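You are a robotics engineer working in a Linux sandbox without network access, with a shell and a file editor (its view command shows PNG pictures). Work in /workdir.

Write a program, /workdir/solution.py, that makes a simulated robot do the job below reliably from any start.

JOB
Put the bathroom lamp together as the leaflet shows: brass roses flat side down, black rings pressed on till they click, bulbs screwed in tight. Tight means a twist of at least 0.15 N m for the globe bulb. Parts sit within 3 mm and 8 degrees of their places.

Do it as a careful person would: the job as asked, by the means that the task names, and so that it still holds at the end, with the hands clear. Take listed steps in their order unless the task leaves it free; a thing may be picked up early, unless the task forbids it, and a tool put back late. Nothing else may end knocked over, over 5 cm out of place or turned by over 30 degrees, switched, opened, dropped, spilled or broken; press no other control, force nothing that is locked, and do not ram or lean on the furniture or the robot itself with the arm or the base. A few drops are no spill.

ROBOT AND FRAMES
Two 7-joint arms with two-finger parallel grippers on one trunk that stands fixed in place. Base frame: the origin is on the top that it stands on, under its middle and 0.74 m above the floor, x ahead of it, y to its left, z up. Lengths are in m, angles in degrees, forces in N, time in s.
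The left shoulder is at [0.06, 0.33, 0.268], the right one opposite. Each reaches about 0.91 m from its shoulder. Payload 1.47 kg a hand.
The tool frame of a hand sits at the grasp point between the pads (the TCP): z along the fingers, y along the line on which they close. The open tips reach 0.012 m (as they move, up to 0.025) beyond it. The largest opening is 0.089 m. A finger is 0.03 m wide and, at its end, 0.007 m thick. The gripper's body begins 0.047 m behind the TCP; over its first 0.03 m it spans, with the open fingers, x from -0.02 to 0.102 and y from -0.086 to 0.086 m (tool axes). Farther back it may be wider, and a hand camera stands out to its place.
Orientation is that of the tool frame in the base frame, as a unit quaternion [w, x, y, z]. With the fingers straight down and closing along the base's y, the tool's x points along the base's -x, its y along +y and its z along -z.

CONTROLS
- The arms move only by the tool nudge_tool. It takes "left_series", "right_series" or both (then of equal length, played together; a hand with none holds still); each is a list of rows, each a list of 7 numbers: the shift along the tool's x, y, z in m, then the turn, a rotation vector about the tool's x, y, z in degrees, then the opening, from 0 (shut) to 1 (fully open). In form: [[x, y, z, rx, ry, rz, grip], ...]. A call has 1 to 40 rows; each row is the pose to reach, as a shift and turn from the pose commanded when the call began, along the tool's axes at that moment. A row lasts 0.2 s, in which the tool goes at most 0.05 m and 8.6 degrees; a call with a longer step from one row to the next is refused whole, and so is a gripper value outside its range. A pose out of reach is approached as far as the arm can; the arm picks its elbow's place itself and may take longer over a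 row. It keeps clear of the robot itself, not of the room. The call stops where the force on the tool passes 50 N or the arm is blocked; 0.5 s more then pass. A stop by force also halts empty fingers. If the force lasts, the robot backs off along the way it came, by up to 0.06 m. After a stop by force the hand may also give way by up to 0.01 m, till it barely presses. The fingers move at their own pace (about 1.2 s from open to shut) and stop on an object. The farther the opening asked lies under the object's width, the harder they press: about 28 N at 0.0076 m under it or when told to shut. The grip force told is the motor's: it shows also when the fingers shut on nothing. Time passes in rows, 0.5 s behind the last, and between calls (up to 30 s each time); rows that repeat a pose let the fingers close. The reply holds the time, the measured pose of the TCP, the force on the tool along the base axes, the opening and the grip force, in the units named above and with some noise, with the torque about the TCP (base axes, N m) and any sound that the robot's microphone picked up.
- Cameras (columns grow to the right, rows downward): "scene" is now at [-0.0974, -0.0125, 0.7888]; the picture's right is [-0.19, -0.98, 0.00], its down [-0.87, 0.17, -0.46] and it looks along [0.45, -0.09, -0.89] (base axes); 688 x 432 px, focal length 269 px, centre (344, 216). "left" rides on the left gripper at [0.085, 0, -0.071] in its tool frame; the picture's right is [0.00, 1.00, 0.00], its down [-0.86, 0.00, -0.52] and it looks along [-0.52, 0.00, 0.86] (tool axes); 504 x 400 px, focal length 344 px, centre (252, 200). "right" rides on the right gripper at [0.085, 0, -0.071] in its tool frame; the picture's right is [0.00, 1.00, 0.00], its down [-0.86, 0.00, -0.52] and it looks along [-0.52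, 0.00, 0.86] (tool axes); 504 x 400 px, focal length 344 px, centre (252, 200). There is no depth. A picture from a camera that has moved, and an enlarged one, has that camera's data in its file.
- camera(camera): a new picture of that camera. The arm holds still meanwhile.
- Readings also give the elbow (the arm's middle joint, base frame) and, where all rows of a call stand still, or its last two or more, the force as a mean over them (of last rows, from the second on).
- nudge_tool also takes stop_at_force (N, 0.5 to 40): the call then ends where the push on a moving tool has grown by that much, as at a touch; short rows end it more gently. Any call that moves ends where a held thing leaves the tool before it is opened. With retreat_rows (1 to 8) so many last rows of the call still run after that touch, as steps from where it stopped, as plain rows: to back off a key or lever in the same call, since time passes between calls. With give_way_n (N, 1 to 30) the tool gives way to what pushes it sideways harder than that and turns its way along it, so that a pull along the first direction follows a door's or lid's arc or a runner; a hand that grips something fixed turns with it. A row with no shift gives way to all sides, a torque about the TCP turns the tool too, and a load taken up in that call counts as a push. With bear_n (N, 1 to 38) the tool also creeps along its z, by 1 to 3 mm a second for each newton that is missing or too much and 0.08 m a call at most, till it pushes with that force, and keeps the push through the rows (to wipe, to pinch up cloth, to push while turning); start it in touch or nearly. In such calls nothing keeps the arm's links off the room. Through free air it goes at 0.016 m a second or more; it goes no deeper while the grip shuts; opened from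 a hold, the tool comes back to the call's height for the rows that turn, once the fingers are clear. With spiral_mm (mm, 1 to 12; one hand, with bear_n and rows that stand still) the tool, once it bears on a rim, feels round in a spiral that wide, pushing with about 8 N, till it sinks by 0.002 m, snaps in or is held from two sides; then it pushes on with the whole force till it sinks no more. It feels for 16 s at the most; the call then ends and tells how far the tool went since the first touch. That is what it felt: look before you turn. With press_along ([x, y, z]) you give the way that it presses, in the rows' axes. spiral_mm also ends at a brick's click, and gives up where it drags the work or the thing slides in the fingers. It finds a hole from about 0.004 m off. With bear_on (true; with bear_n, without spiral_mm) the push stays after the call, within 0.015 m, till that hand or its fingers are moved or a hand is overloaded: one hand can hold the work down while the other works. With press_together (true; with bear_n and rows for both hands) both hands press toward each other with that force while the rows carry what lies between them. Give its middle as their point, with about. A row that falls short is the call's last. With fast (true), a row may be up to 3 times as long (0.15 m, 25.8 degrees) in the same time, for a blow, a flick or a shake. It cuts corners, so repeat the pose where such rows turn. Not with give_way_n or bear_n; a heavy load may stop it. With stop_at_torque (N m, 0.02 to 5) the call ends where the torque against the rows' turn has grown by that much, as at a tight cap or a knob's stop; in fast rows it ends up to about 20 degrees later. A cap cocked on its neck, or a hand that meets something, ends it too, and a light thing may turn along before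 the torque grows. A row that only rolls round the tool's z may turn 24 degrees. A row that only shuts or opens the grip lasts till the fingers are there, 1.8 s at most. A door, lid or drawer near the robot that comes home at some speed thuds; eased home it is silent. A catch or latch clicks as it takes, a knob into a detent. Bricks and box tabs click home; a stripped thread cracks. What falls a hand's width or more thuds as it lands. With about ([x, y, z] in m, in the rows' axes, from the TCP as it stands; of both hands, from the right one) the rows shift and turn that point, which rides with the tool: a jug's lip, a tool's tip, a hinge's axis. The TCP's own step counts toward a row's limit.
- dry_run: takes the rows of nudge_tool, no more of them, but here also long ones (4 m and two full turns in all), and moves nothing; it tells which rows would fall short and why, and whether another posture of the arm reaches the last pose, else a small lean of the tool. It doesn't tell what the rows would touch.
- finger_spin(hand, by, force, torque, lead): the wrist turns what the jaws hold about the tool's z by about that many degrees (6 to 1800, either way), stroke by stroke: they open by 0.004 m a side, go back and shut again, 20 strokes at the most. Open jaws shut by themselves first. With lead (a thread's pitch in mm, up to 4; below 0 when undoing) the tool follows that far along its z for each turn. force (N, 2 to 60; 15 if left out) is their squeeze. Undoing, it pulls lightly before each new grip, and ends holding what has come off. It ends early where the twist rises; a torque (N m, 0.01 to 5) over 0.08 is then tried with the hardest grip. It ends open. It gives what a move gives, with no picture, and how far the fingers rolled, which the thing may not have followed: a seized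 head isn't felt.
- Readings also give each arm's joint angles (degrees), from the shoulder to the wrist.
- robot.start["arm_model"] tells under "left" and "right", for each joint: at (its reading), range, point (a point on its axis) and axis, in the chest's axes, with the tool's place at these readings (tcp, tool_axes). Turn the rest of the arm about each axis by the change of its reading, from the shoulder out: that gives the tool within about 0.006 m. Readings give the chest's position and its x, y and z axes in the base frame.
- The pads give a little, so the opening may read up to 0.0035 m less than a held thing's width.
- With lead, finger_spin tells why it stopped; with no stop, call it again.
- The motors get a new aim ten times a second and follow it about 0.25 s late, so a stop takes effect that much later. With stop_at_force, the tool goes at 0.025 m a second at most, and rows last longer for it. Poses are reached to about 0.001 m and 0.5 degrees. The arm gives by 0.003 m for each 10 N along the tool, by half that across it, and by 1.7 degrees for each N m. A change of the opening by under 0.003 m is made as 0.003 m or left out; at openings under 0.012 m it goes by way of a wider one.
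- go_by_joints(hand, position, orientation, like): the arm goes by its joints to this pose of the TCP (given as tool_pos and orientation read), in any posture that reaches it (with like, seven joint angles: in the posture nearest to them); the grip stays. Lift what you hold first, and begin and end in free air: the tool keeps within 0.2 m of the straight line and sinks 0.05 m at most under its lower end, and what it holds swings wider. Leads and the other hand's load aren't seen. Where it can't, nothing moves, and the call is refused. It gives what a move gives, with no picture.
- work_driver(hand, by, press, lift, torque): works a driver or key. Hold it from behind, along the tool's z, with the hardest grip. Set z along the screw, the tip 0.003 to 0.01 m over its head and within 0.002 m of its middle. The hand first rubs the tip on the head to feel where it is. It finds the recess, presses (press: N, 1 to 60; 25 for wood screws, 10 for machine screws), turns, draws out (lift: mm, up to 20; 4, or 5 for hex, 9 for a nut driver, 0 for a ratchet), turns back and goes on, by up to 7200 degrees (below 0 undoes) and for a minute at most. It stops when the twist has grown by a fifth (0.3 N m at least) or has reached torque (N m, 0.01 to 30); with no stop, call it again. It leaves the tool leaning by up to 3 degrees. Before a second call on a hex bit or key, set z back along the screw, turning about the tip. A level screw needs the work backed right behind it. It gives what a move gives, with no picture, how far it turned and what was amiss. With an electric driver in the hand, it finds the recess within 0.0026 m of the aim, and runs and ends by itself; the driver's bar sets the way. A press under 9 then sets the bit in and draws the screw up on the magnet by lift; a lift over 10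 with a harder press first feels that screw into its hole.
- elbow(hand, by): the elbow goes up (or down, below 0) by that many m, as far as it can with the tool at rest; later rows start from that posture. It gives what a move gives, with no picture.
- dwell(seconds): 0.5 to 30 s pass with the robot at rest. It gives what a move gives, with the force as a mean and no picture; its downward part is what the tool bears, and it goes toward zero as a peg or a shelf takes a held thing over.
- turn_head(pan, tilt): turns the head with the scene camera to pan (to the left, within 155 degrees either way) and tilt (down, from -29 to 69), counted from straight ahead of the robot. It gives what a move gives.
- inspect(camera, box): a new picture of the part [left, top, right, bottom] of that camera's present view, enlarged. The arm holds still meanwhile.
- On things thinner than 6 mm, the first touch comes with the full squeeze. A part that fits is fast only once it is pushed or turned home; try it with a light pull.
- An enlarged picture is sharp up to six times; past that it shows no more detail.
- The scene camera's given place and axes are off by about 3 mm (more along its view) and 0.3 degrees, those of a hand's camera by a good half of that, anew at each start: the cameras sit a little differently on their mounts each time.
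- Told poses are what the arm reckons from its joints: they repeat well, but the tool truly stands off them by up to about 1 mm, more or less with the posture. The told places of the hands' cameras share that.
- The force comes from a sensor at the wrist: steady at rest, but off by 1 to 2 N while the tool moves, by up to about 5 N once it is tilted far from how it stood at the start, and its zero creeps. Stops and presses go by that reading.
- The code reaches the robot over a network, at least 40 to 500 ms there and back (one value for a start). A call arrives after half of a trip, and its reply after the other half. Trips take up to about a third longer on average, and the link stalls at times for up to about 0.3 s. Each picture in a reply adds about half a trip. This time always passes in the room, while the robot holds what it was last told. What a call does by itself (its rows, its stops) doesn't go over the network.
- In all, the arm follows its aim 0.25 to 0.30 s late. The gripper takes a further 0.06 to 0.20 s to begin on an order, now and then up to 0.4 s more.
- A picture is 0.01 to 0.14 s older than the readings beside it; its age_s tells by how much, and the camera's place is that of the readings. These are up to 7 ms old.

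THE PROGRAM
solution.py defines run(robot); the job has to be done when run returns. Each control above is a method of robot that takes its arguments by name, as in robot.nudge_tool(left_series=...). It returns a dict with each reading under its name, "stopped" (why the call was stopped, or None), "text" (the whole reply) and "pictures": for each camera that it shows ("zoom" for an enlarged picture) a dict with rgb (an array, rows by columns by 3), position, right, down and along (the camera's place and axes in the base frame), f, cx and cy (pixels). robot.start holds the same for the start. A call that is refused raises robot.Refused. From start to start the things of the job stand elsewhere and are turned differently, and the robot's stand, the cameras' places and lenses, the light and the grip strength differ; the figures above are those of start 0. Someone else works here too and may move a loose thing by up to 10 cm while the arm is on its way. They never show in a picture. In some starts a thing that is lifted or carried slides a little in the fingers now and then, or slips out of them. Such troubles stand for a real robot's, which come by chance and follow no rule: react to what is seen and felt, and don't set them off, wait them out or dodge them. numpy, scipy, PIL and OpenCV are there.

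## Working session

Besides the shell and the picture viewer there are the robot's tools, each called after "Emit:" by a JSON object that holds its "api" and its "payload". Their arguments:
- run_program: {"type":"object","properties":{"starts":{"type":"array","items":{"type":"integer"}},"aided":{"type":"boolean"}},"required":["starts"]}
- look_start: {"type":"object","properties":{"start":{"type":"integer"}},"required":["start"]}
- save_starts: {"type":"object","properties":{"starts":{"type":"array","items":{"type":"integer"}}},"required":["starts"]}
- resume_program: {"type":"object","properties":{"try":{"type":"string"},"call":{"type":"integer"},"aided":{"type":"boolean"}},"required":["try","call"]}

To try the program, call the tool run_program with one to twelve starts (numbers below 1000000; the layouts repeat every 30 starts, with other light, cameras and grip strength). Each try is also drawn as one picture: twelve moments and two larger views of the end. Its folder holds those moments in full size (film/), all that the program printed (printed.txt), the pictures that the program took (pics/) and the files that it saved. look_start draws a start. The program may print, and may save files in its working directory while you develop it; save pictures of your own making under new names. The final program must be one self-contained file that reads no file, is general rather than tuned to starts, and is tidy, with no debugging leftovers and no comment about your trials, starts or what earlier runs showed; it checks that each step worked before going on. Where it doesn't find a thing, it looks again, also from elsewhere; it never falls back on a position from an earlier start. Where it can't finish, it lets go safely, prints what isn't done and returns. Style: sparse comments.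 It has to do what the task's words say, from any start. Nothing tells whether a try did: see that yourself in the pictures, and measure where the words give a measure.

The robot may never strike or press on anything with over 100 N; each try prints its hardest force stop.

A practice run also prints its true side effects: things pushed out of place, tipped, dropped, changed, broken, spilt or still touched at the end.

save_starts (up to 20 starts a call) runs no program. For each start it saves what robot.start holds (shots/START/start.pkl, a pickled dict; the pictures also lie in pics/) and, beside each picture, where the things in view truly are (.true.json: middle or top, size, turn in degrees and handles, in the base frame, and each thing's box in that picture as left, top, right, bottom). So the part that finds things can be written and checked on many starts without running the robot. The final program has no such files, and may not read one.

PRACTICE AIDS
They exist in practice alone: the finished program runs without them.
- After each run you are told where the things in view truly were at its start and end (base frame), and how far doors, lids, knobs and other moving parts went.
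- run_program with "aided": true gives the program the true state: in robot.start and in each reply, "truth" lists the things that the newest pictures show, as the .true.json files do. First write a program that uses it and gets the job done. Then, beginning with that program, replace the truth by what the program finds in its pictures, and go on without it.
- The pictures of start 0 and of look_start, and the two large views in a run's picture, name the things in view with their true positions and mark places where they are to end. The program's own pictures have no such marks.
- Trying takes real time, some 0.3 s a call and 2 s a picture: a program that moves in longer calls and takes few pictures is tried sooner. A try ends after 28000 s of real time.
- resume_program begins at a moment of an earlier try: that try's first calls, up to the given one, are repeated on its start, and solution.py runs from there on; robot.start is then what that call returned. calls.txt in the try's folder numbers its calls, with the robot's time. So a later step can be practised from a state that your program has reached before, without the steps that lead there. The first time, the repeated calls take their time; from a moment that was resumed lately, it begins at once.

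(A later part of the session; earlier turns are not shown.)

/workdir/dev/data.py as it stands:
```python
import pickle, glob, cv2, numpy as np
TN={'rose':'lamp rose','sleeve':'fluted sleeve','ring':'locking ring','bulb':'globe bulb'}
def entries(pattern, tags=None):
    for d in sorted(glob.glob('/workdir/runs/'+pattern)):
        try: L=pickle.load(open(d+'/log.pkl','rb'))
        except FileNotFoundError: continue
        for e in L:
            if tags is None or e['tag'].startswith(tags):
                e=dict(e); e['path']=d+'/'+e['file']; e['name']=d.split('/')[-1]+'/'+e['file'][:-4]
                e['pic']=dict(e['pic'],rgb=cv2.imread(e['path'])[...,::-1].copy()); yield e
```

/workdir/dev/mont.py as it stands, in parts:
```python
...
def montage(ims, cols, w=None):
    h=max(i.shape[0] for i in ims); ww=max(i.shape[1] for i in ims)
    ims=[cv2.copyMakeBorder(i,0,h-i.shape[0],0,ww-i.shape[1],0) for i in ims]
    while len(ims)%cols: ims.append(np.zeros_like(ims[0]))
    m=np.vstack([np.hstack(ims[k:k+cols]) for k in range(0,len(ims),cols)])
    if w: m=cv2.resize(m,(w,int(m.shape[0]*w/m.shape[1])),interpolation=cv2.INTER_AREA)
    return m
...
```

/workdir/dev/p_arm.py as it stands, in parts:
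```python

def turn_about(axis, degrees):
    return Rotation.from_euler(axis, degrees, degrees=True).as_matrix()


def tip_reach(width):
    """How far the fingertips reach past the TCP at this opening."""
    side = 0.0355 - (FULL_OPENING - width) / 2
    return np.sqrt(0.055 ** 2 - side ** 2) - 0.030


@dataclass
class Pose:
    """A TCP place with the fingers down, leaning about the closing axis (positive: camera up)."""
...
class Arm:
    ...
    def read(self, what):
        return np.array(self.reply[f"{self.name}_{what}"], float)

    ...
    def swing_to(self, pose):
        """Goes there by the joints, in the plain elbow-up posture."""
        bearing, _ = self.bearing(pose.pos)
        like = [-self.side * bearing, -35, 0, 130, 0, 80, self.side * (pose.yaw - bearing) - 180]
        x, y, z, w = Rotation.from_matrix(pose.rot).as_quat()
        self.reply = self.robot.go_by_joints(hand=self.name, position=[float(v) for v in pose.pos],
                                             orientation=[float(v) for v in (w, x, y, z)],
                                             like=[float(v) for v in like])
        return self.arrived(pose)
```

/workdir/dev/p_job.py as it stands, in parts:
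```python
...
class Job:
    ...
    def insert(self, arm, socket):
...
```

View /workdir/dev/a.png

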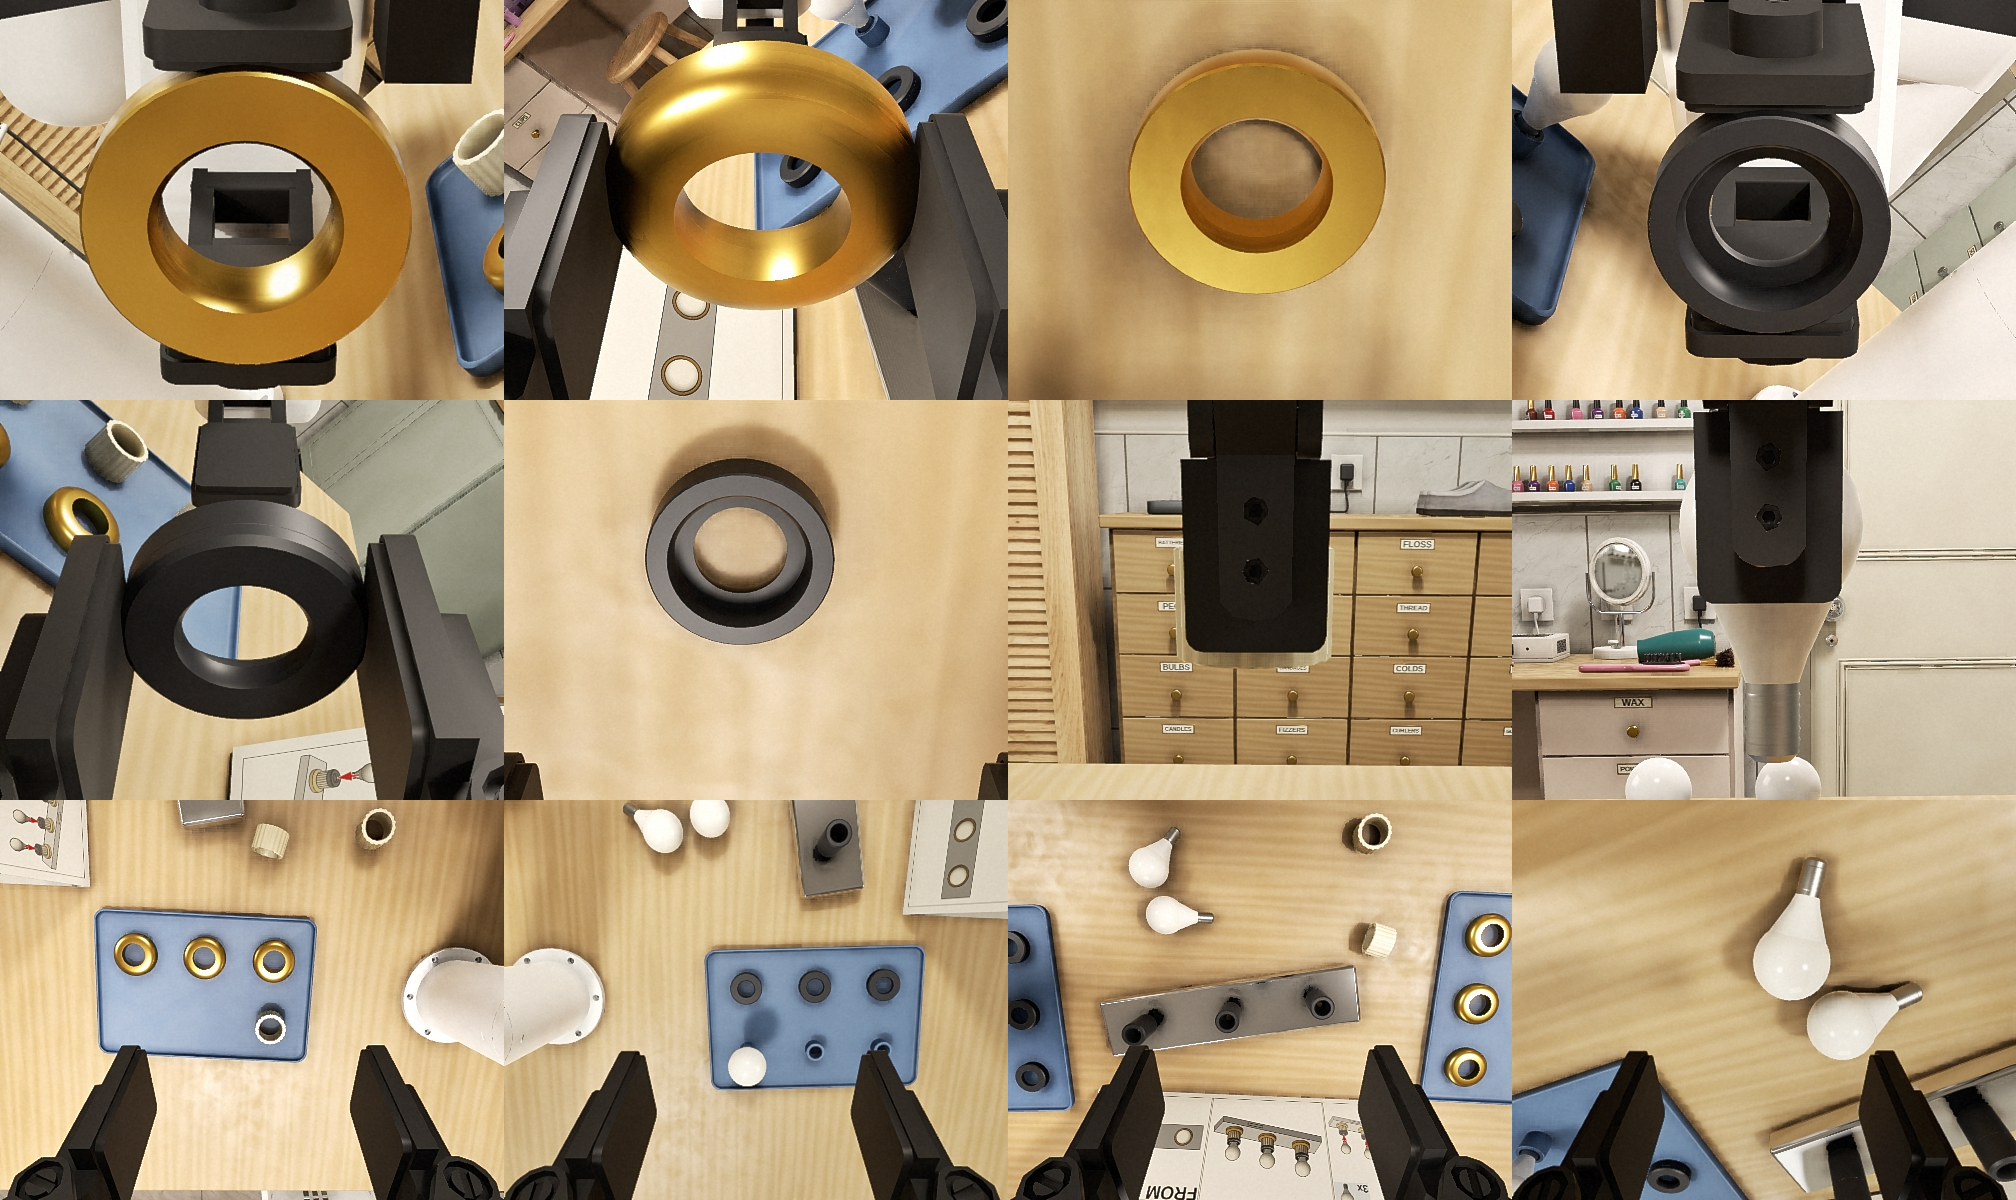

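```bash
cd /workdir && cat > dev/p_head.py <<'E'
"""Assembles the bathroom lamp in the leaflet's order: roses, sleeves, locking rings, bulbs.

Everything is located with the hand cameras, by fitting the outlines of the round parts.
"""
from dataclasses import dataclass, field
from itertools import islice

import cv2
import numpy as np
from scipy.optimize import minimize
from scipy.spatial.transform import Rotation

UP = np.array([0.0, 0.0, 1.0])
FULL_OPENING = 0.0888
CAMERA_MOUNT = np.array([0.085, 0.0, -0.071])
TABLE, TRAY_FLOOR, BAR_TOP, SOCKET_TOP = 0.0, 0.005, 0.024, 0.070
SOCKET_PITCH = 0.110
LEAFLET_WIDTH, LEAFLET_HEIGHT, LEAFLET_LEAN = 0.42, 0.265, np.radians(27)


class Trouble(Exception):
    pass


def unit(vector):
    return vector / (np.linalg.norm(vector, axis=-1, keepdims=True) + 1e-12)


def turn_about(axis, degrees):
    return Rotation.from_euler(axis, degrees, degrees=True).as_matrix()


def direction(tilt, heading):
    return turn_about("z", heading) @ turn_about("y", tilt) @ UP


def tilt_of(axis):
    return np.degrees(np.arccos(np.clip(axis[2], -1, 1)))


def grid(*axes):
    return np.stack(np.meshgrid(*axes, indexing="ij"), -1).reshape(-1, len(axes))


class Solid:
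    """A body of revolution, given by its section: (radius, height) in mm, counter-clockwise."""

    def __init__(self, section, creases):
        self.section = np.array(section) / 1000
        self.creases = np.array([point in creases for point in section])
        self.radius, self.height = self.section.max(0)
        self.raster = np.zeros((400, 140), np.uint8)
        cv2.fillPoly(self.raster, [np.round(self.section * 4000).astype(np.int32) + 4], 1)
        self.raster = cv2.erode(self.raster, np.ones((3, 3)))

    def contains(self, points):
        r, z = np.hypot(points[..., 0], points[..., 1]), points[..., 2]
        return self.raster[np.clip(z * 4000 + 4.5, 0, 399).astype(int), np.clip(r * 4000 + 4.5, 0, 139).astype(int)] > 0

    def edges(self, foot, axis, eye, screens=()):
        """Points and tangents of the edges seen from the eye. Screens are (solid, height) on the same axis."""
        height = (eye - foot) @ axis
        out = eye - foot - height * axis
        distance = np.linalg.norm(out) + 1e-9
        frame = np.array([out / distance, np.cross(axis, out / distance), axis])
        r, z = self.section.T
        run = np.roll(self.section, -1, 0) - self.section
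        nr, nz = run[:, 1], -run[:, 0]

        angles = (np.arange(48) + 0.5) * np.pi / 24
        faces = nr * (distance * np.cos(angles)[:, None] - r) + nz * (height - z) > 0
        before = np.roll(faces, 1, 1)
        convex = np.roll(run[:, 0], 1) * run[:, 1] > np.roll(run[:, 1], 1) * run[:, 0]
        a, k = np.nonzero((((faces != before) & convex) | (faces & before & self.creases)) & (r > 0.002))
        cos, sin = np.cos(angles[a]), np.sin(angles[a])
        points, tangents = [np.c_[r[k] * cos, r[k] * sin, z[k]]], [np.c_[-sin, cos, 0 * cos]]

        for k in np.nonzero(nr > 0)[0]:
            cos = (nr[k] * r[k] + nz[k] * (z[k] - height)) / (nr[k] * distance)
            if abs(cos) < 1:
                length = np.linalg.norm(run[k]) * distance / np.hypot(distance, height)
                count = round(length / 0.0025)
                along = self.section[k] + (np.arange(count)[:, None] + 0.5) / max(count, 1) * run[k]
                for sin in np.sqrt(1 - cos ** 2) * np.array([1, -1]):
                    spread = np.array([[cos, sin, 0], [0, 0, 1]])
                    points.append(along @ spread)
                    tangents.append(np.tile(unit(run[k]) @ spread, (count, 1)))

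        points, tangents = np.vstack(points), np.vstack(tangents)
        rays = points + np.arange(0.001, 0.07, 0.002)[:, None, None] * unit([distance, 0, height] - points)
        seen = ~np.any([solid.contains(rays - rise * UP).any(0) for solid, rise in ((self, 0), *screens)], 0)
        return foot + points[seen] @ frame, tangents[seen] @ frame

E
cat > dev/p_kinds.py <<'E'

GLOBE = [(22.6 * np.cos(a), 57.5 + 22.6 * np.sin(a)) for a in np.radians(np.linspace(-22.5, 90, 10))]
SOCKET = Solid([(0, 0), (13.5, 0), (13.5, 44.5), (12, 46), (9.25, 46), (7.5, 43), (7.5, 20), (0, 20)],
               creases=[(9.25, 46)])


@dataclass(frozen=True, eq=False)
class Kind:
    """A sort of part. seat is its foot's height on the lamp; waist is where it is gripped, above its foot."""
    name: str
    solid: Solid
    seat: float
    waist: float
    depth: float
    squeeze: float

    @property
    def radius(self):
        return self.solid.radius

    @property
    def height(self):
        return self.solid.height


ROSE = Kind("rose", Solid([(14.25, 0), (26, 0), (26, 4), (25.4, 6.8), (23.8, 9.5), (21.3, 11.6), (18, 12.8), (14.25, 13)],
                          creases=[(14.25, 0), (26, 0), (14.25, 13)]),
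            seat=0.024, waist=0.004, depth=0.0075, squeeze=0.008)
SLEEVE = Kind("sleeve", Solid([(15.25, 0), (18.8, 0), (18.8, 26), (15.25, 26)],
                              creases=[(15.25, 0), (18.8, 0), (18.8, 26), (15.25, 26)]),
              seat=0.037, waist=0.013, depth=0.009, squeeze=0.008)
RING = Kind("ring", Solid([(15, 0), (20, 0), (20, 10.5), (11.15, 10.5), (11.15, 6), (14, 6)],
                          creases=[(15, 0), (20, 0), (20, 10.5), (11.15, 10.5)]),
            seat=0.064, waist=0.005, depth=0.0035, squeeze=0.008)
BULB = Kind("bulb", Solid([(0, 0), (3, 0), (6.8, 2), (6.8, 19.5), (7.8, 19.5), *GLOBE], creases=[(7.8, 19.5)]),
            seat=0.0505, waist=0.0575, depth=0.0156, squeeze=0.005)
KINDS = (ROSE, SLEEVE, RING, BULB)

E
cat > dev/p_view.py <<'E'

class View:
    """A hand camera's picture, prepared for matching outlines against its colour edges."""

    def __init__(self, picture, shift, hand):
        self.rgb = picture["rgb"]
        self.eye = np.array(picture["position"]) + shift
        self.axes = np.array([picture["right"], picture["down"], picture["along"]])
        self.focal, self.centre = picture["f"], np.array([picture["cx"], picture["cy"]]) - 0.5
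        self.open = np.ones(self.rgb.shape[:2], np.uint8)
        for corners in hand:
            cv2.fillConvexPoly(self.open, cv2.convexHull(np.round(self.project(corners)).astype(np.int32)), 0)
        self.open[[0, -1]] = self.open[:, [0, -1]] = 0

        levels = cv2.GaussianBlur(np.log(self.rgb.astype(np.float32) + 25), (0, 0), 1.0)
        gx, gy = (cv2.Sobel(levels, -1, dx, 1 - dx, scale=0.125) for dx in (1, 0))
        xx, yy, xy = (gx * gx).sum(2), (gy * gy).sum(2), (gx * gy).sum(2)
        self.tensor = np.dstack([xx, 2 * xy, yy]) * self.open[..., None]
        self.field = np.dstack([xx - yy, 2 * xy]) * (self.open / (xx + yy + 0.03 ** 2))[..., None].astype(np.float32)

    def project(self, points):
        local = (points - self.eye) @ self.axes.T
        return self.centre + self.focal * local[..., :2] / np.maximum(local[..., 2:], 0.01)

    def sample(self, image, points):
        pixels = np.atleast_3d(self.project(points).T).T.astype(np.float32)
        return cv2.remap(image, pixels, None, cv2.INTER_LINEAR).reshape(*points.shape[:-1], -1)

    def normals(self, points, tangents):
        du, dv = unit(self.project(points + 1e-4 * tangents) - self.project(points)).T
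        return -dv, du

    def match(self, points, tangents, shifts=np.zeros((1, 3))):
        """For each shift, how well these edges agree in direction with the picture's (1 at best)."""
        if len(points) < 8:
            return np.zeros(len(shifts))
        nx, ny = self.normals(points, tangents)
        moved = points + shifts[:, None]
        agreement = (self.sample(self.field, moved) * np.c_[nx * nx - ny * ny, 2 * nx * ny]).sum((1, 2))
        return agreement / np.maximum(self.sample(self.open, moved).sum((1, 2)), 0.8 * len(points))

    def score(self, solid, foot, axis, screens=()):
        return self.match(*solid.edges(foot, axis, self.eye, screens))[0]

    def best_shift(self, solid, foot, axis, shifts, screens=()):
        scores = self.match(*solid.edges(foot, axis, self.eye, screens), shifts)
        return scores.max(), foot + shifts[scores.argmax()]

    def refine(self, solid, foot, axis, slides, turns=(), pivot=0.0, screens=()):
        """Slides the solid along, and turns it about, the given directions to where its edges are sharpest."""
        slides, turns = np.reshape(slides, (-1, 3)), np.reshape(turns, (-1, 3))
        for size in (1.0, 0.4):
            points, tangents = solid.edges(foot, axis, self.eye, screens)
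            if len(points) < 8:
                break
            nx, ny = self.normals(points, tangents)
            across, middle = np.c_[nx * nx, nx * ny, ny * ny], foot + pivot * axis

            def motion(x):
                turn = cv2.Rodrigues(0.03 * x[len(slides):] @ turns)[0]
                return turn, middle - turn @ middle + 0.001 * x[:len(slides)] @ slides

            def dullness(x):
                turn, shift = motion(x)
                energy = (self.sample(self.tensor, points @ turn.T + shift) * across).sum(1)
                return -np.mean(np.abs(energy) ** 0.25)

            count = len(slides) + len(turns)
            simplex = np.vstack([np.zeros(count), size * np.eye(count)])
            best = minimize(dullness, simplex[0], method="Nelder-Mead",
                            options={"initial_simplex": simplex, "xatol": 0.02, "fatol": 1.0})
            turn, shift = motion(best.x)
            foot, axis = turn @ foot + shift, turn @ axis
        return foot, axis

E
python3 - <<'E'
s=open('/workdir/dev/p_arm.py').read()
a=s.index('def turn_about'); b=s.index('def tip_reach')
s=s[:a]+s[b:]
s=s.replace('''@dataclass
class Pose''','''def finger_boxes(opening):
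    """Boxes (x, y, z spans in the tool frame) that hold one finger and its knuckle."""
    tip, pad = tip_reach(opening), opening / 2
    return [((-0.016, 0.016), (pad, pad + 0.011), (tip - 0.045, tip)),
            ((-0.016, 0.016), (pad, pad + 0.034), (tip - 0.07, tip - 0.045))]


@dataclass
class Pose''')
open('/workdir/dev/p_arm.py','w').write(s)
E
cat > dev/V.py <<'E'
import sys; sys.path.insert(0,'/workdir/dev')
for _f in ('p_head','p_kinds','p_arm','p_view'): exec(compile(open(f'/workdir/dev/{_f}.py').read(),_f,'exec'))
from data import *; from mont import montage
KN={k.name:k for k in KINDS}
def view_of(e,delta=np.zeros(3)):
    hand=[e['pos']+(grid(*b)*[1,s,1])@e['rot'].T for b in finger_boxes(e['width']) for s in(1,-1)]
    return View(e['pic'],e['rot']@delta,hand)
def draw(v,things,box=None,scale=3,mask=False):
    im=v.rgb[...,::-1].copy()
    if mask: im[v.open==0]=im[v.open==0]//2+[60,0,60]
    if box is None: box=(0,0,im.shape[1],im.shape[0])
    x0,y0,x1,y1=[int(b) for b in box]
    im=cv2.warpAffine(im,np.float32([[scale,0,(0.5-x0)*scale-.5],[0,scale,(0.5-y0)*scale-.5]]),(int((x1-x0)*scale),int((y1-y0)*scale)),flags=cv2.INTER_CUBIC)
    for t in things:
        P,T=t[0].edges(t[1],t[2],v.eye,*t[3:])
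        for u,w in (v.project(P)+.5-[x0,y0])*scale-.5: cv2.circle(im,(int(round(u)),int(round(w))),1,(0,0,255),-1)
    return im
def crop(v,things,at,half,size=330):
    u,w=v.project(np.array(at)); h=v.focal*half/((np.array(at)-v.eye)@v.axes[2]); h=int(h)
    return draw(v,things,(int(u)-h,int(w)-h,int(u)+h,int(w)+h),size/(2*h))
def truths(e,kind): return [t for t in e['truth'] if t['name']==TN[kind.name]]
XY=np.eye(3)[:2]; XYZ=np.eye(3)
def disc(r,step): return grid(*[np.arange(-r,r+1e-9,step)]*2,[0.])
E
cat > dev/t1.py <<'E'
from V import *
import time
ims=[]
for e in entries('018_start22',('pick','aim_')):
    if int(e['file'][1:4]) not in (12,13,24,25,36,37,48,49): continue
    v=view_of(e); k=KN[e['tag'].split('_')[1]]; t0=time.time()
    if e['tag'].startswith('pick'):
        s,f=v.best_shift(k.solid,e['at'],UP,disc(0.008,0.001)); f,a=v.refine(k.solid,f,UP,XYZ,XY,k.waist)
        print(e['name'],s,v.score(k.solid,f,a),(f-e['at']).round(4),tilt_of(a).round(1),time.time()-t0)
        ims.append(crop(v,[(k.solid,f,a)],f+k.waist*UP,0.04))
    else:
        f0=e['pos']+e['rot']@e['hold'][0]
        s,f=v.best_shift(k.solid,f0,UP,grid(*[np.arange(-.006,.0061,.001)]*3)); f,a=v.refine(k.solid,f,UP,XYZ,XY,k.waist)
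        print(e['name'],s,v.score(k.solid,f,a),(e['rot'].T@(f-f0)).round(4),tilt_of(a).round(1),time.time()-t0)
        ims.append(crop(v,[(k.solid,f,a)],f+k.waist*UP*.8,0.04))
        scr=[(q.solid,q.seat-BAR_TOP) for q in KINDS[:KINDS.index(k)]]
        f0=e['at']*[1,1,0]+BAR_TOP*UP
        s,f=v.best_shift(SOCKET,f0,UP,disc(0.008,0.001),scr); f,a=v.refine(SOCKET,f,UP,XY,screens=scr)
        print('   socket',s,v.score(SOCKET,f,a,scr),(e['rot'].T@(f-f0)).round(4))
        ims.append(crop(v,[(SOCKET,f,a,scr)],e['at'],0.03))
ims.append(cv2.resize(draw(v,[],scale=1,mask=True),(330,262)))
cv2.imwrite('/workdir/dev/a.png',montage(ims,5))
E
cd dev && python3 t1.py
```

```text
018_start22/d012_pick_rose 0.9087449203211514 0.9186475303643925 [-0.0006 -0.0002  0.0014] 5.9 0.017658710479736328
018_start22/d013_aim_rose 0.8546265032407668 0.8669841277773672 [ 0.0004 -0.0002 -0.0007] 3.0 0.05645561218261719
   socket 0.7039415023474446 0.7823705111019151 [-0.0017 -0.0003 -0.    ]
018_start22/d024_pick_sleeve 0.8674693581999858 0.8737451990892088 [ 0.0009  0.0009 -0.0005] 0.1 0.017217397689819336
018_start22/d025_aim_sleeve 0.7326163503889922 0.7415192674913216 [-0.0004 -0.0002  0.0013] 0.9 0.04771280288696289
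   socket 0.8231938814503 0.902892243339649 [-0.0014 -0.0005  0.    ]
018_start22/d036_pick_ring 0.87900212997125 0.8838735456782641 [0.0005 0.0012 0.0031] 4.8 0.021694660186767578
018_start22/d037_aim_ring 0.8214095378280771 0.834743396660582 [-0.0019  0.0007  0.0009] 1.8 0.048038482666015625
   socket 0.7710440584595785 0.8624177605466199 [-0.0006  0.0015 -0.    ]
018_start22/d048_pick_bulb 0.8426682829151552 0.9802831686908502 [-0.0026 -0.0012 -0.    ] 2.7 0.017447471618652344
018_start22/d049_aim_bulb 0.7103902408812698 0.790008001870737 [0.     0.0011 0.0034] 4.3 0.03775191307067871
   socket 0.6603298776221797 0.677112536823001 [0.0016 0.0016 0.    ]
```

View /workdir/dev/a.png

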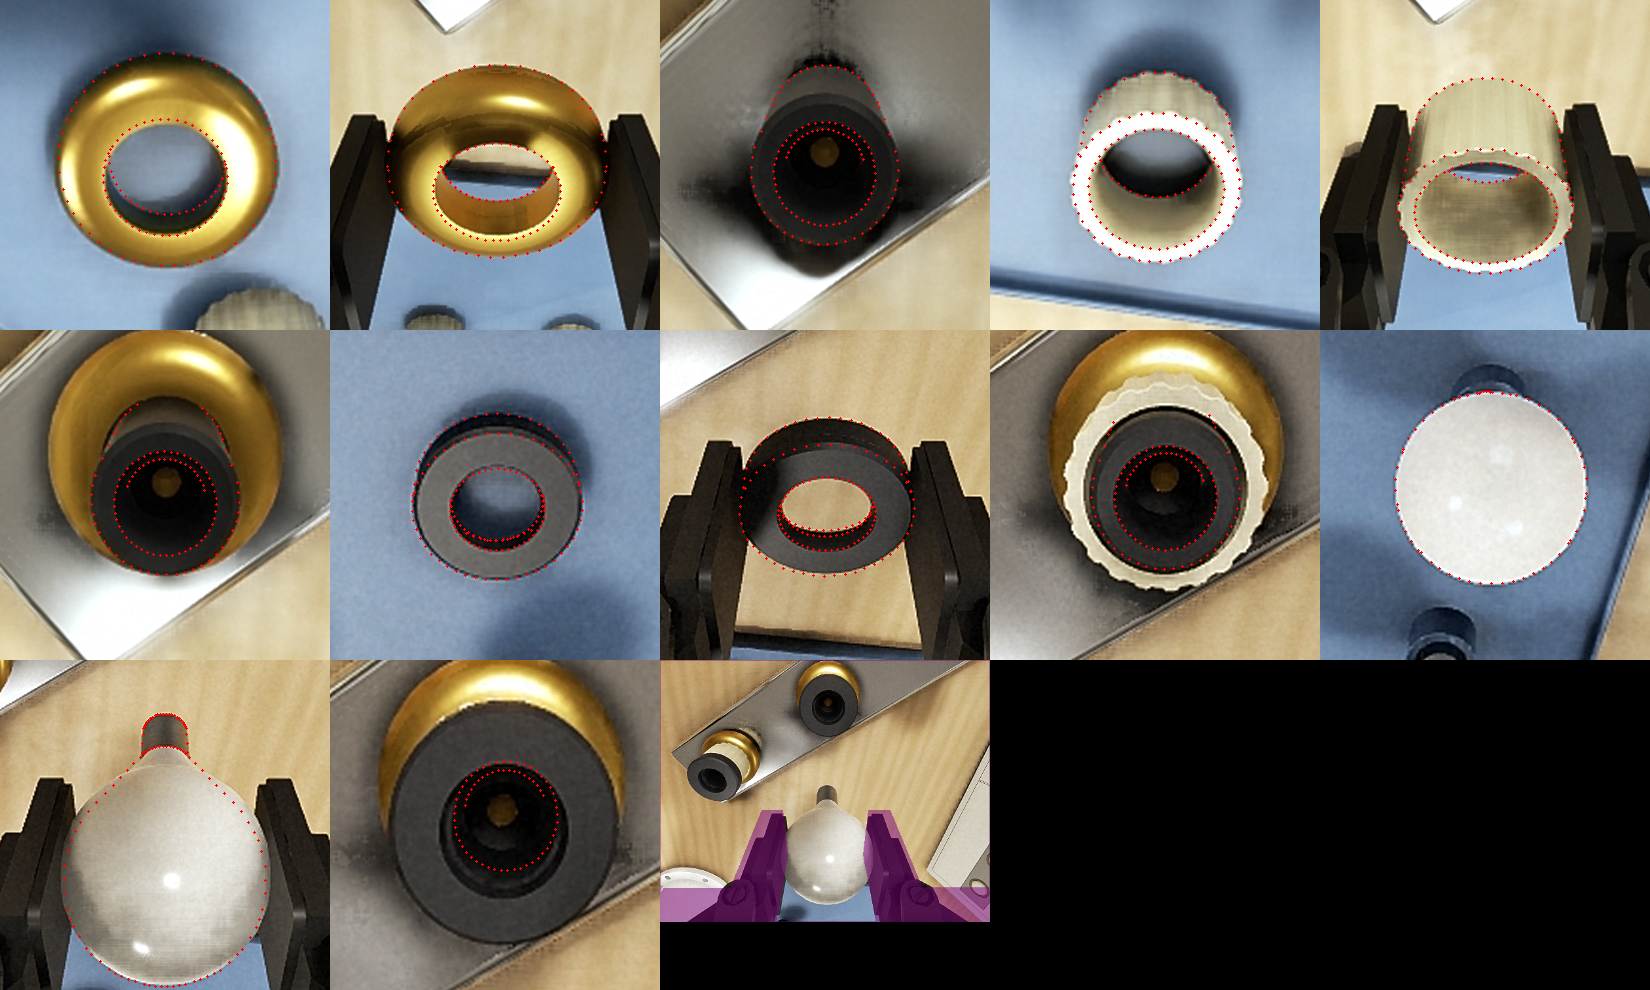

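```bash
cd /workdir/dev && cat > t2.py <<'E'
from V import *
def nomask(e,sig=None):
    return View(e['pic'],np.zeros(3),[])
ims=[]
def show(e,solid,f,a,scr=(),r=0.005):
    p=dict(e['pic']); small=dict(p,rgb=cv2.resize(p['rgb'],None,fx=1/3,fy=1/3,interpolation=cv2.INTER_AREA),f=p['f']/3,cx=p['cx']/3,cy=p['cy']/3)
    v=View(small,np.zeros(3),[])
    s,f=v.best_shift(solid,f,a,grid(*[np.arange(-r,r+1e-4,.001)]*3),scr); f,_=v.refine(solid,f,a,XYZ,screens=scr)
    v=nomask(e); f,_=v.refine(solid,f,a,XYZ*.3,screens=scr)
    print(e['name'],round(s,2),f.round(4)); ims.append(draw(v,[(solid,f,a,scr)],scale=1.3))
for e in entries('019_start17',('underz','heldz','flippedz')):
    k=KN[e['tag'].split('_')[1]]
    if 'flipped' in e['tag']:
        t=[t for t in truths(e,k) if t['tilt']>170][0]; show(e,k.solid,np.array([*t['centre'][:2],k.height]),-UP)
    else:
        a=np.array([0,1. if k is ROSE else -1,0]); show(e,k.solid,np.array([.32,0,.22])-a*k.height/2,a)
for e in entries('020_start17','sidez_bulb'):
    t=[t for t in truths(e,BULB) if t['centre'][2]>0.1][0]; show(e,BULB.solid,np.array(t['centre'])-.04*UP,UP); break
for e in entries('018_start22','aimz'):
    if int(e['file'][1:4]) in (14,): show(e,SOCKET,np.array([.243,0,.024]) if 0 else min([np.array([.243,0,.024])+k*.11*direction(90,-143) for k in(-1,0,1)],key=lambda x:np.linalg.norm(x-e['pos'])),UP,r=0.003)
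    if int(e['file'][1:4]) in (50,): show(e,RING.solid,np.array([.243,-.001,.064]),UP,[(SOCKET,-.04)],r=0.003)
cv2.imwrite('a.png',montage(ims,3))
E
python3 t2.py
```

```text
019_start17/d005_underz_rose 0.79 [ 0.3215 -0.0155  0.2229]
019_start17/d007_heldz_rose 0.71 [ 0.3171 -0.0048  0.2216]
019_start17/d010_flippedz_rose 0.81 [0.2491 0.1214 0.0202]
019_start17/d013_underz_ring 0.8 [0.3184 0.0086 0.219 ]
019_start17/d015_heldz_ring 0.71 [0.3197 0.0035 0.2181]Traceback (most recent call last):
  File "/workdir/dev/t2.py", line 14, in <module>
    t=[t for t in truths(e,k) if t['tilt']>170][0]; show(e,k.solid,np.array([*t['centre'][:2],k.height]),-UP)
      ~~~~~~~~~~~~~~~~~~~~~~~~~~~~~~~~~~~~~~~~~^^^
IndexError: list index out of range
```

View /workdir/dev/a.png

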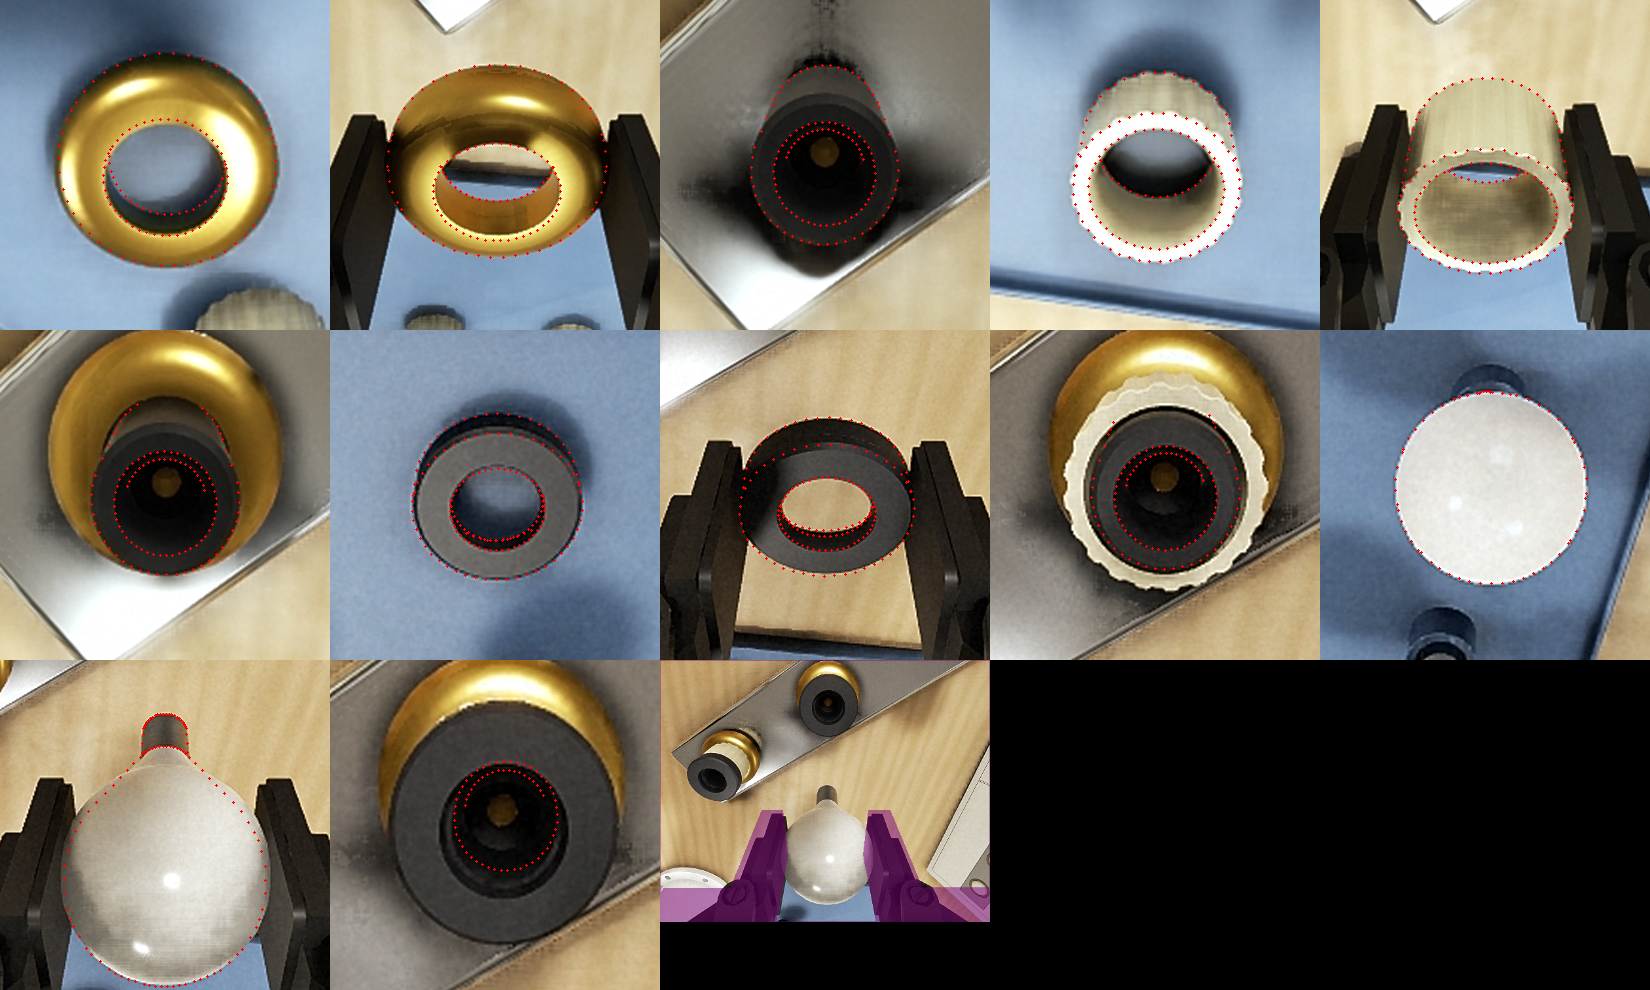

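```bash
cd /workdir/dev && sed -i "s/t=\[t for t in truths(e,k) if t\['tilt'\]>170\]\[0\];/t=min(truths(e,k),key=lambda t:np.linalg.norm(t['centre']-e['pos'])); print(t);/" t2.py && python3 t2.py
```

```text
019_start17/d005_underz_rose 0.79 [ 0.3215 -0.0155  0.2229]
019_start17/d007_heldz_rose 0.71 [ 0.3171 -0.0048  0.2216]
{'name': 'lamp rose', 'centre': [0.249, 0.12, 0.007], 'size': [0.052, 0.052, 0.013], 'yaw': 120.0, 'tilt': 180, 'foot_top_z': [0.0, 0.013]}
019_start17/d010_flippedz_rose 0.81 [0.2491 0.1214 0.0202]
019_start17/d013_underz_ring 0.8 [0.3184 0.0086 0.219 ]
019_start17/d015_heldz_ring 0.71 [0.3197 0.0035 0.2181]Traceback (most recent call last):
  File "/workdir/dev/t2.py", line 14, in <module>
    t=min(truths(e,k),key=lambda t:np.linalg.norm(t['centre']-e['pos'])); print(t); show(e,k.solid,np.array([*t['centre'][:2],k.height]),-UP)
ValueError: min() iterable argument is empty
```

```bash
cd /workdir/dev && sed -i "s/t=min(truths(e,k),key=lambda t:np.linalg.norm(t\['centre'\]-e\['pos'\])); print(t);/t={'centre':e['pos']};/" t2.py && python3 t2.py | tail -4
```

```text
019_start17/d018_flippedz_ring 0.87 [ 0.2537 -0.1416  0.013 ]
020_start17/d009_sidez_bulb 0.38 [0.319  0.0058 0.1555]
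018_start22/d014_aimz_rose 0.82 [0.3311 0.0675 0.0254]
018_start22/d050_aimz_bulb 0.92 [2.442e-01 2.000e-04 6.610e-02]
```

View /workdir/dev/a.png

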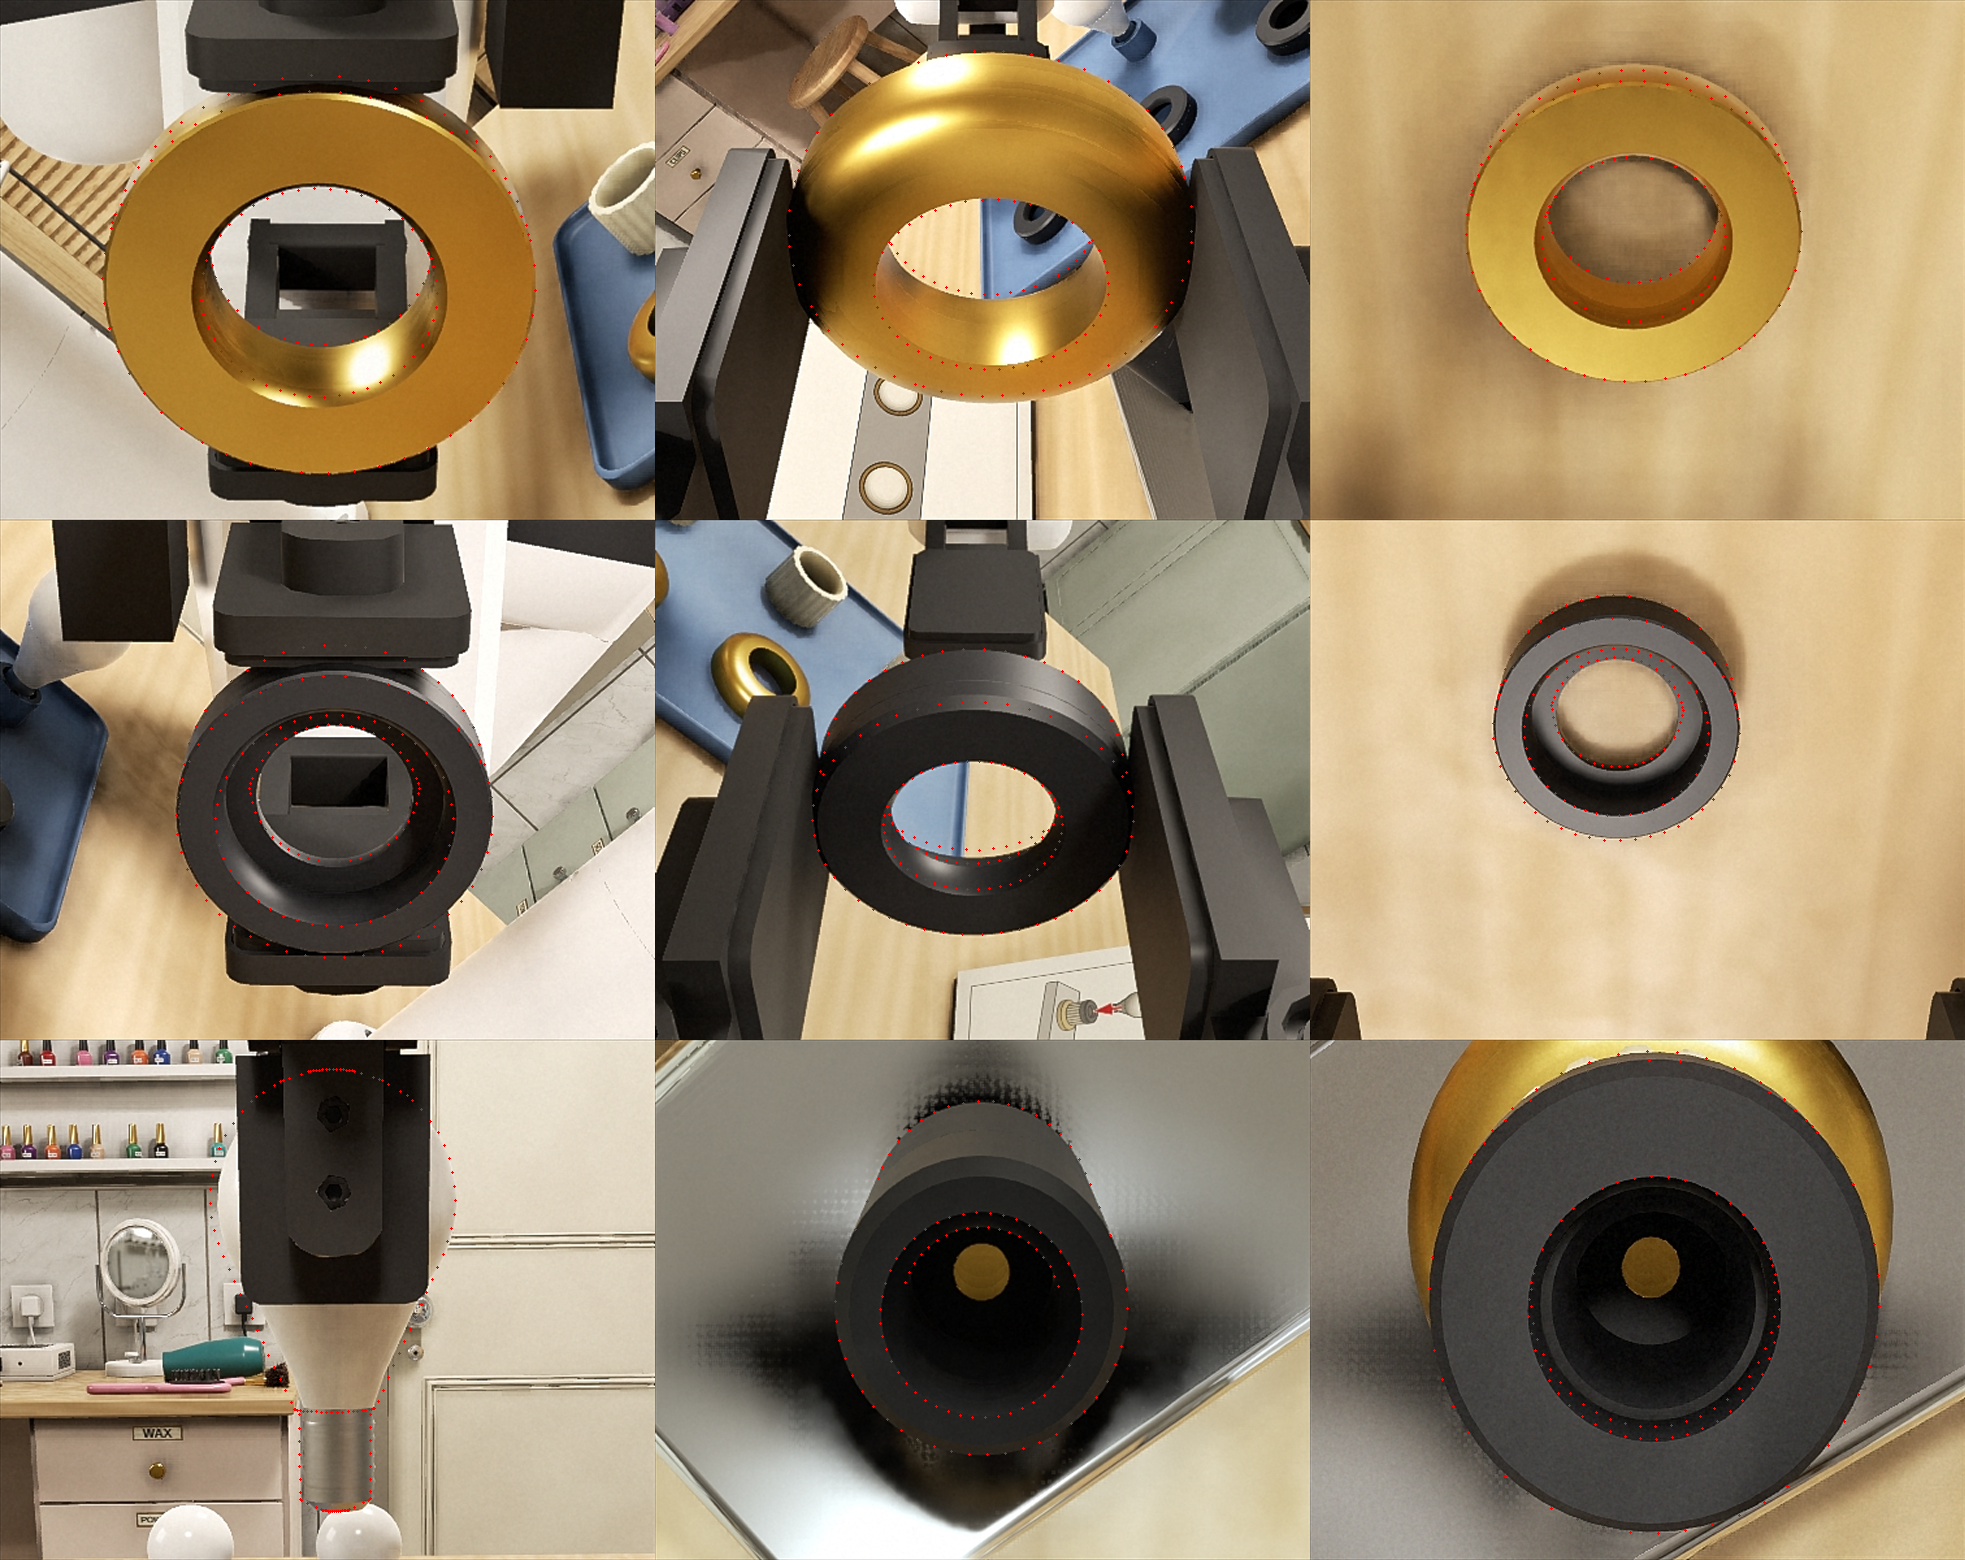

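```bash
cd /workdir/dev && python3 - <<'E'
s=open('p_view.py').read()
s=s.replace("""        levels = cv2.GaussianBlur(np.log(self.rgb.astype(np.float32) + 25), (0, 0), 1.0)
        gx, gy = (cv2.Sobel(levels, -1, dx, 1 - dx, scale=0.125) for dx in (1, 0))
""","""        levels, around = (cv2.GaussianBlur(self.rgb.astype(np.float32), (0, 0), sigma) for sigma in (0.9, 4.0))
        gx, gy = (cv2.Sobel(levels, -1, dx, 1 - dx, scale=0.125) / (around + 25) for dx in (1, 0))
""")
open('p_view.py','w').write(s)
E
cat > t3.py <<'E'
from V import *
def small(p,n): return dict(p,rgb=cv2.resize(p['rgb'],None,fx=1/n,fy=1/n,interpolation=cv2.INTER_AREA),f=p['f']/n,cx=p['cx']/n,cy=p['cy']/n)
def resp(v,solid,f,a):
    P,T=solid.edges(f,a,v.eye); nx,ny=v.normals(P,T)
    return np.mean(np.abs((v.sample(v.tensor,P)*np.c_[nx*nx,nx*ny,ny*ny]).sum(1))**.25)
def rose(p):
    r0,z0,r1,zw,rt,e,ri=p
    arc=[(rt+(26-rt)*np.cos(t)**e,zw+(13-zw)*np.sin(t)**e) for t in np.radians([0,20,40,60,90])]
    return Solid([(r0,0),(26,0),*arc,(r1,13),(ri,z0)],[(r0,0),(26,0),(r1,13)])
def sleeve(p):
    a,b,r=p; s=[(a,0),(r,0),(r,26),(b,26)]; return Solid(s,s)
def ring(p):
    a,c0,c1,b,zb,b2,h=p; return Solid([(a,0),(20-c0,0),(20,c0),(20,h-c1),(20-c1,h),(b,h),(b2,zb),(a-1,zb-1)],[(a,0),(20-c0,0),(20-c1,h),(b,h)])
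def bulb(p):
    t,rc,zc,rn,r1,r2,z0=p
    G=[(22.6*np.cos(a),57.5+22.6*np.sin(a)) for a in np.radians(np.linspace(-30,90,9))]
    return Solid([(0,0),(t,0),(rc,z0),(rc,zc),(rn,zc),(r1,29),(r2,38),*G],[(rn,zc)])
M={'rose':(rose,[15.4,2.5,14.25,5.5,19,1.,14.25],[1,1,1,2,2,.2,1]),'sleeve':(sleeve,[15.25,15.25,18.8],[1,1,0]),'ring':(ring,[15,.5,.7,11.15,6,11.15,10.5],[1,1,1,1,1,1,1]),'bulb':(bulb,[3,6.8,19.5,7.3,10.5,15,2],[2,1,2,1,1,1,1])}
for name,(make,p,sc) in M.items():
    k=KN[name]; S=[]; p=np.array(p,float); solid=make(p)
    for e in entries('01[389]_*',('pick_'+name,'aim_'+name,'underz_'+name,'heldz_'+name,'flippedz_'+name)):
        a=UP; pic=e['pic']
        if e['tag'].startswith('pick'):
            if name=='bulb' or len(S)%3: continue
            f=e['at']
        elif e['tag'].startswith('aim'): f=e['pos']+e['rot']@e['hold'][0]
        elif 'flipped' in e['tag']: a=-UP; f=np.array([*e['pos'][:2],k.height]); pic=small(pic,2)
        else: a=np.array([0,1. if k is ROSE else -1,0]); f=np.array([.32,0,.22])-a*k.height/2; pic=small(pic,2)
        v=View(pic,np.zeros(3),[]); s,f=v.best_shift(solid,f,a,grid(*[np.arange(-.006,.0061,.001)]*3))
        if s>0.6: S.append([v,f,a,3 if 'z' in e['tag'].split('_')[0] else 1])
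    if name=='bulb':
        for e in entries('020*','lying_bulb'):
            v=View(e['pic'],np.zeros(3),[])
            for t in truths(e,k):
                if t['tilt']>60:
                    c=[(*v.best_shift(solid,np.array(t['centre'])-.04*a,a,disc(.004,.001)),a) for a in [direction(74,h) for h in range(0,360,5)]]
                    s,f,a=max(c,key=lambda x:x[0]); f,a=v.refine(solid,f,a,XYZ,[UP],.057); S.append([v,f,a,3])
    for step in (.4,.2,.1):
      for rep in range(2):
        for s in S: s[1],_=s[0].refine(make(p),s[1],s[2],XYZ)
        def total(p):
            q=make(p); return sum(w*resp(v,q,f,a) for v,f,a,w in S)/sum(s[3] for s in S)
        best=total(p)
        for i in range(len(p)):
            for d in (step,-step):
                q=p.copy(); q[i]+=d*sc[i]; t=total(q)
                if t>best: best,p=t,q; break
    print(name,len(S),p.round(2),best)
E
time python3 t3.py
```

```text
rose 25 [15.7   2.1  14.05  7.5  19.8   1.08 14.35] 0.5425317830112779
sleeve 17 [15.65 15.35 18.8 ] 0.4579471360504093
ring 16 [15.5   0.1   0.9  11.15  5.5  10.75 10.3 ] 0.5394901203282144
bulb 9 [ 3.4  6.8 19.1  6.9 10.5 15.   1.7] 0.4712809535229065
real	0m10.501s
user	0m10.207s
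sys	0m0.442s
```

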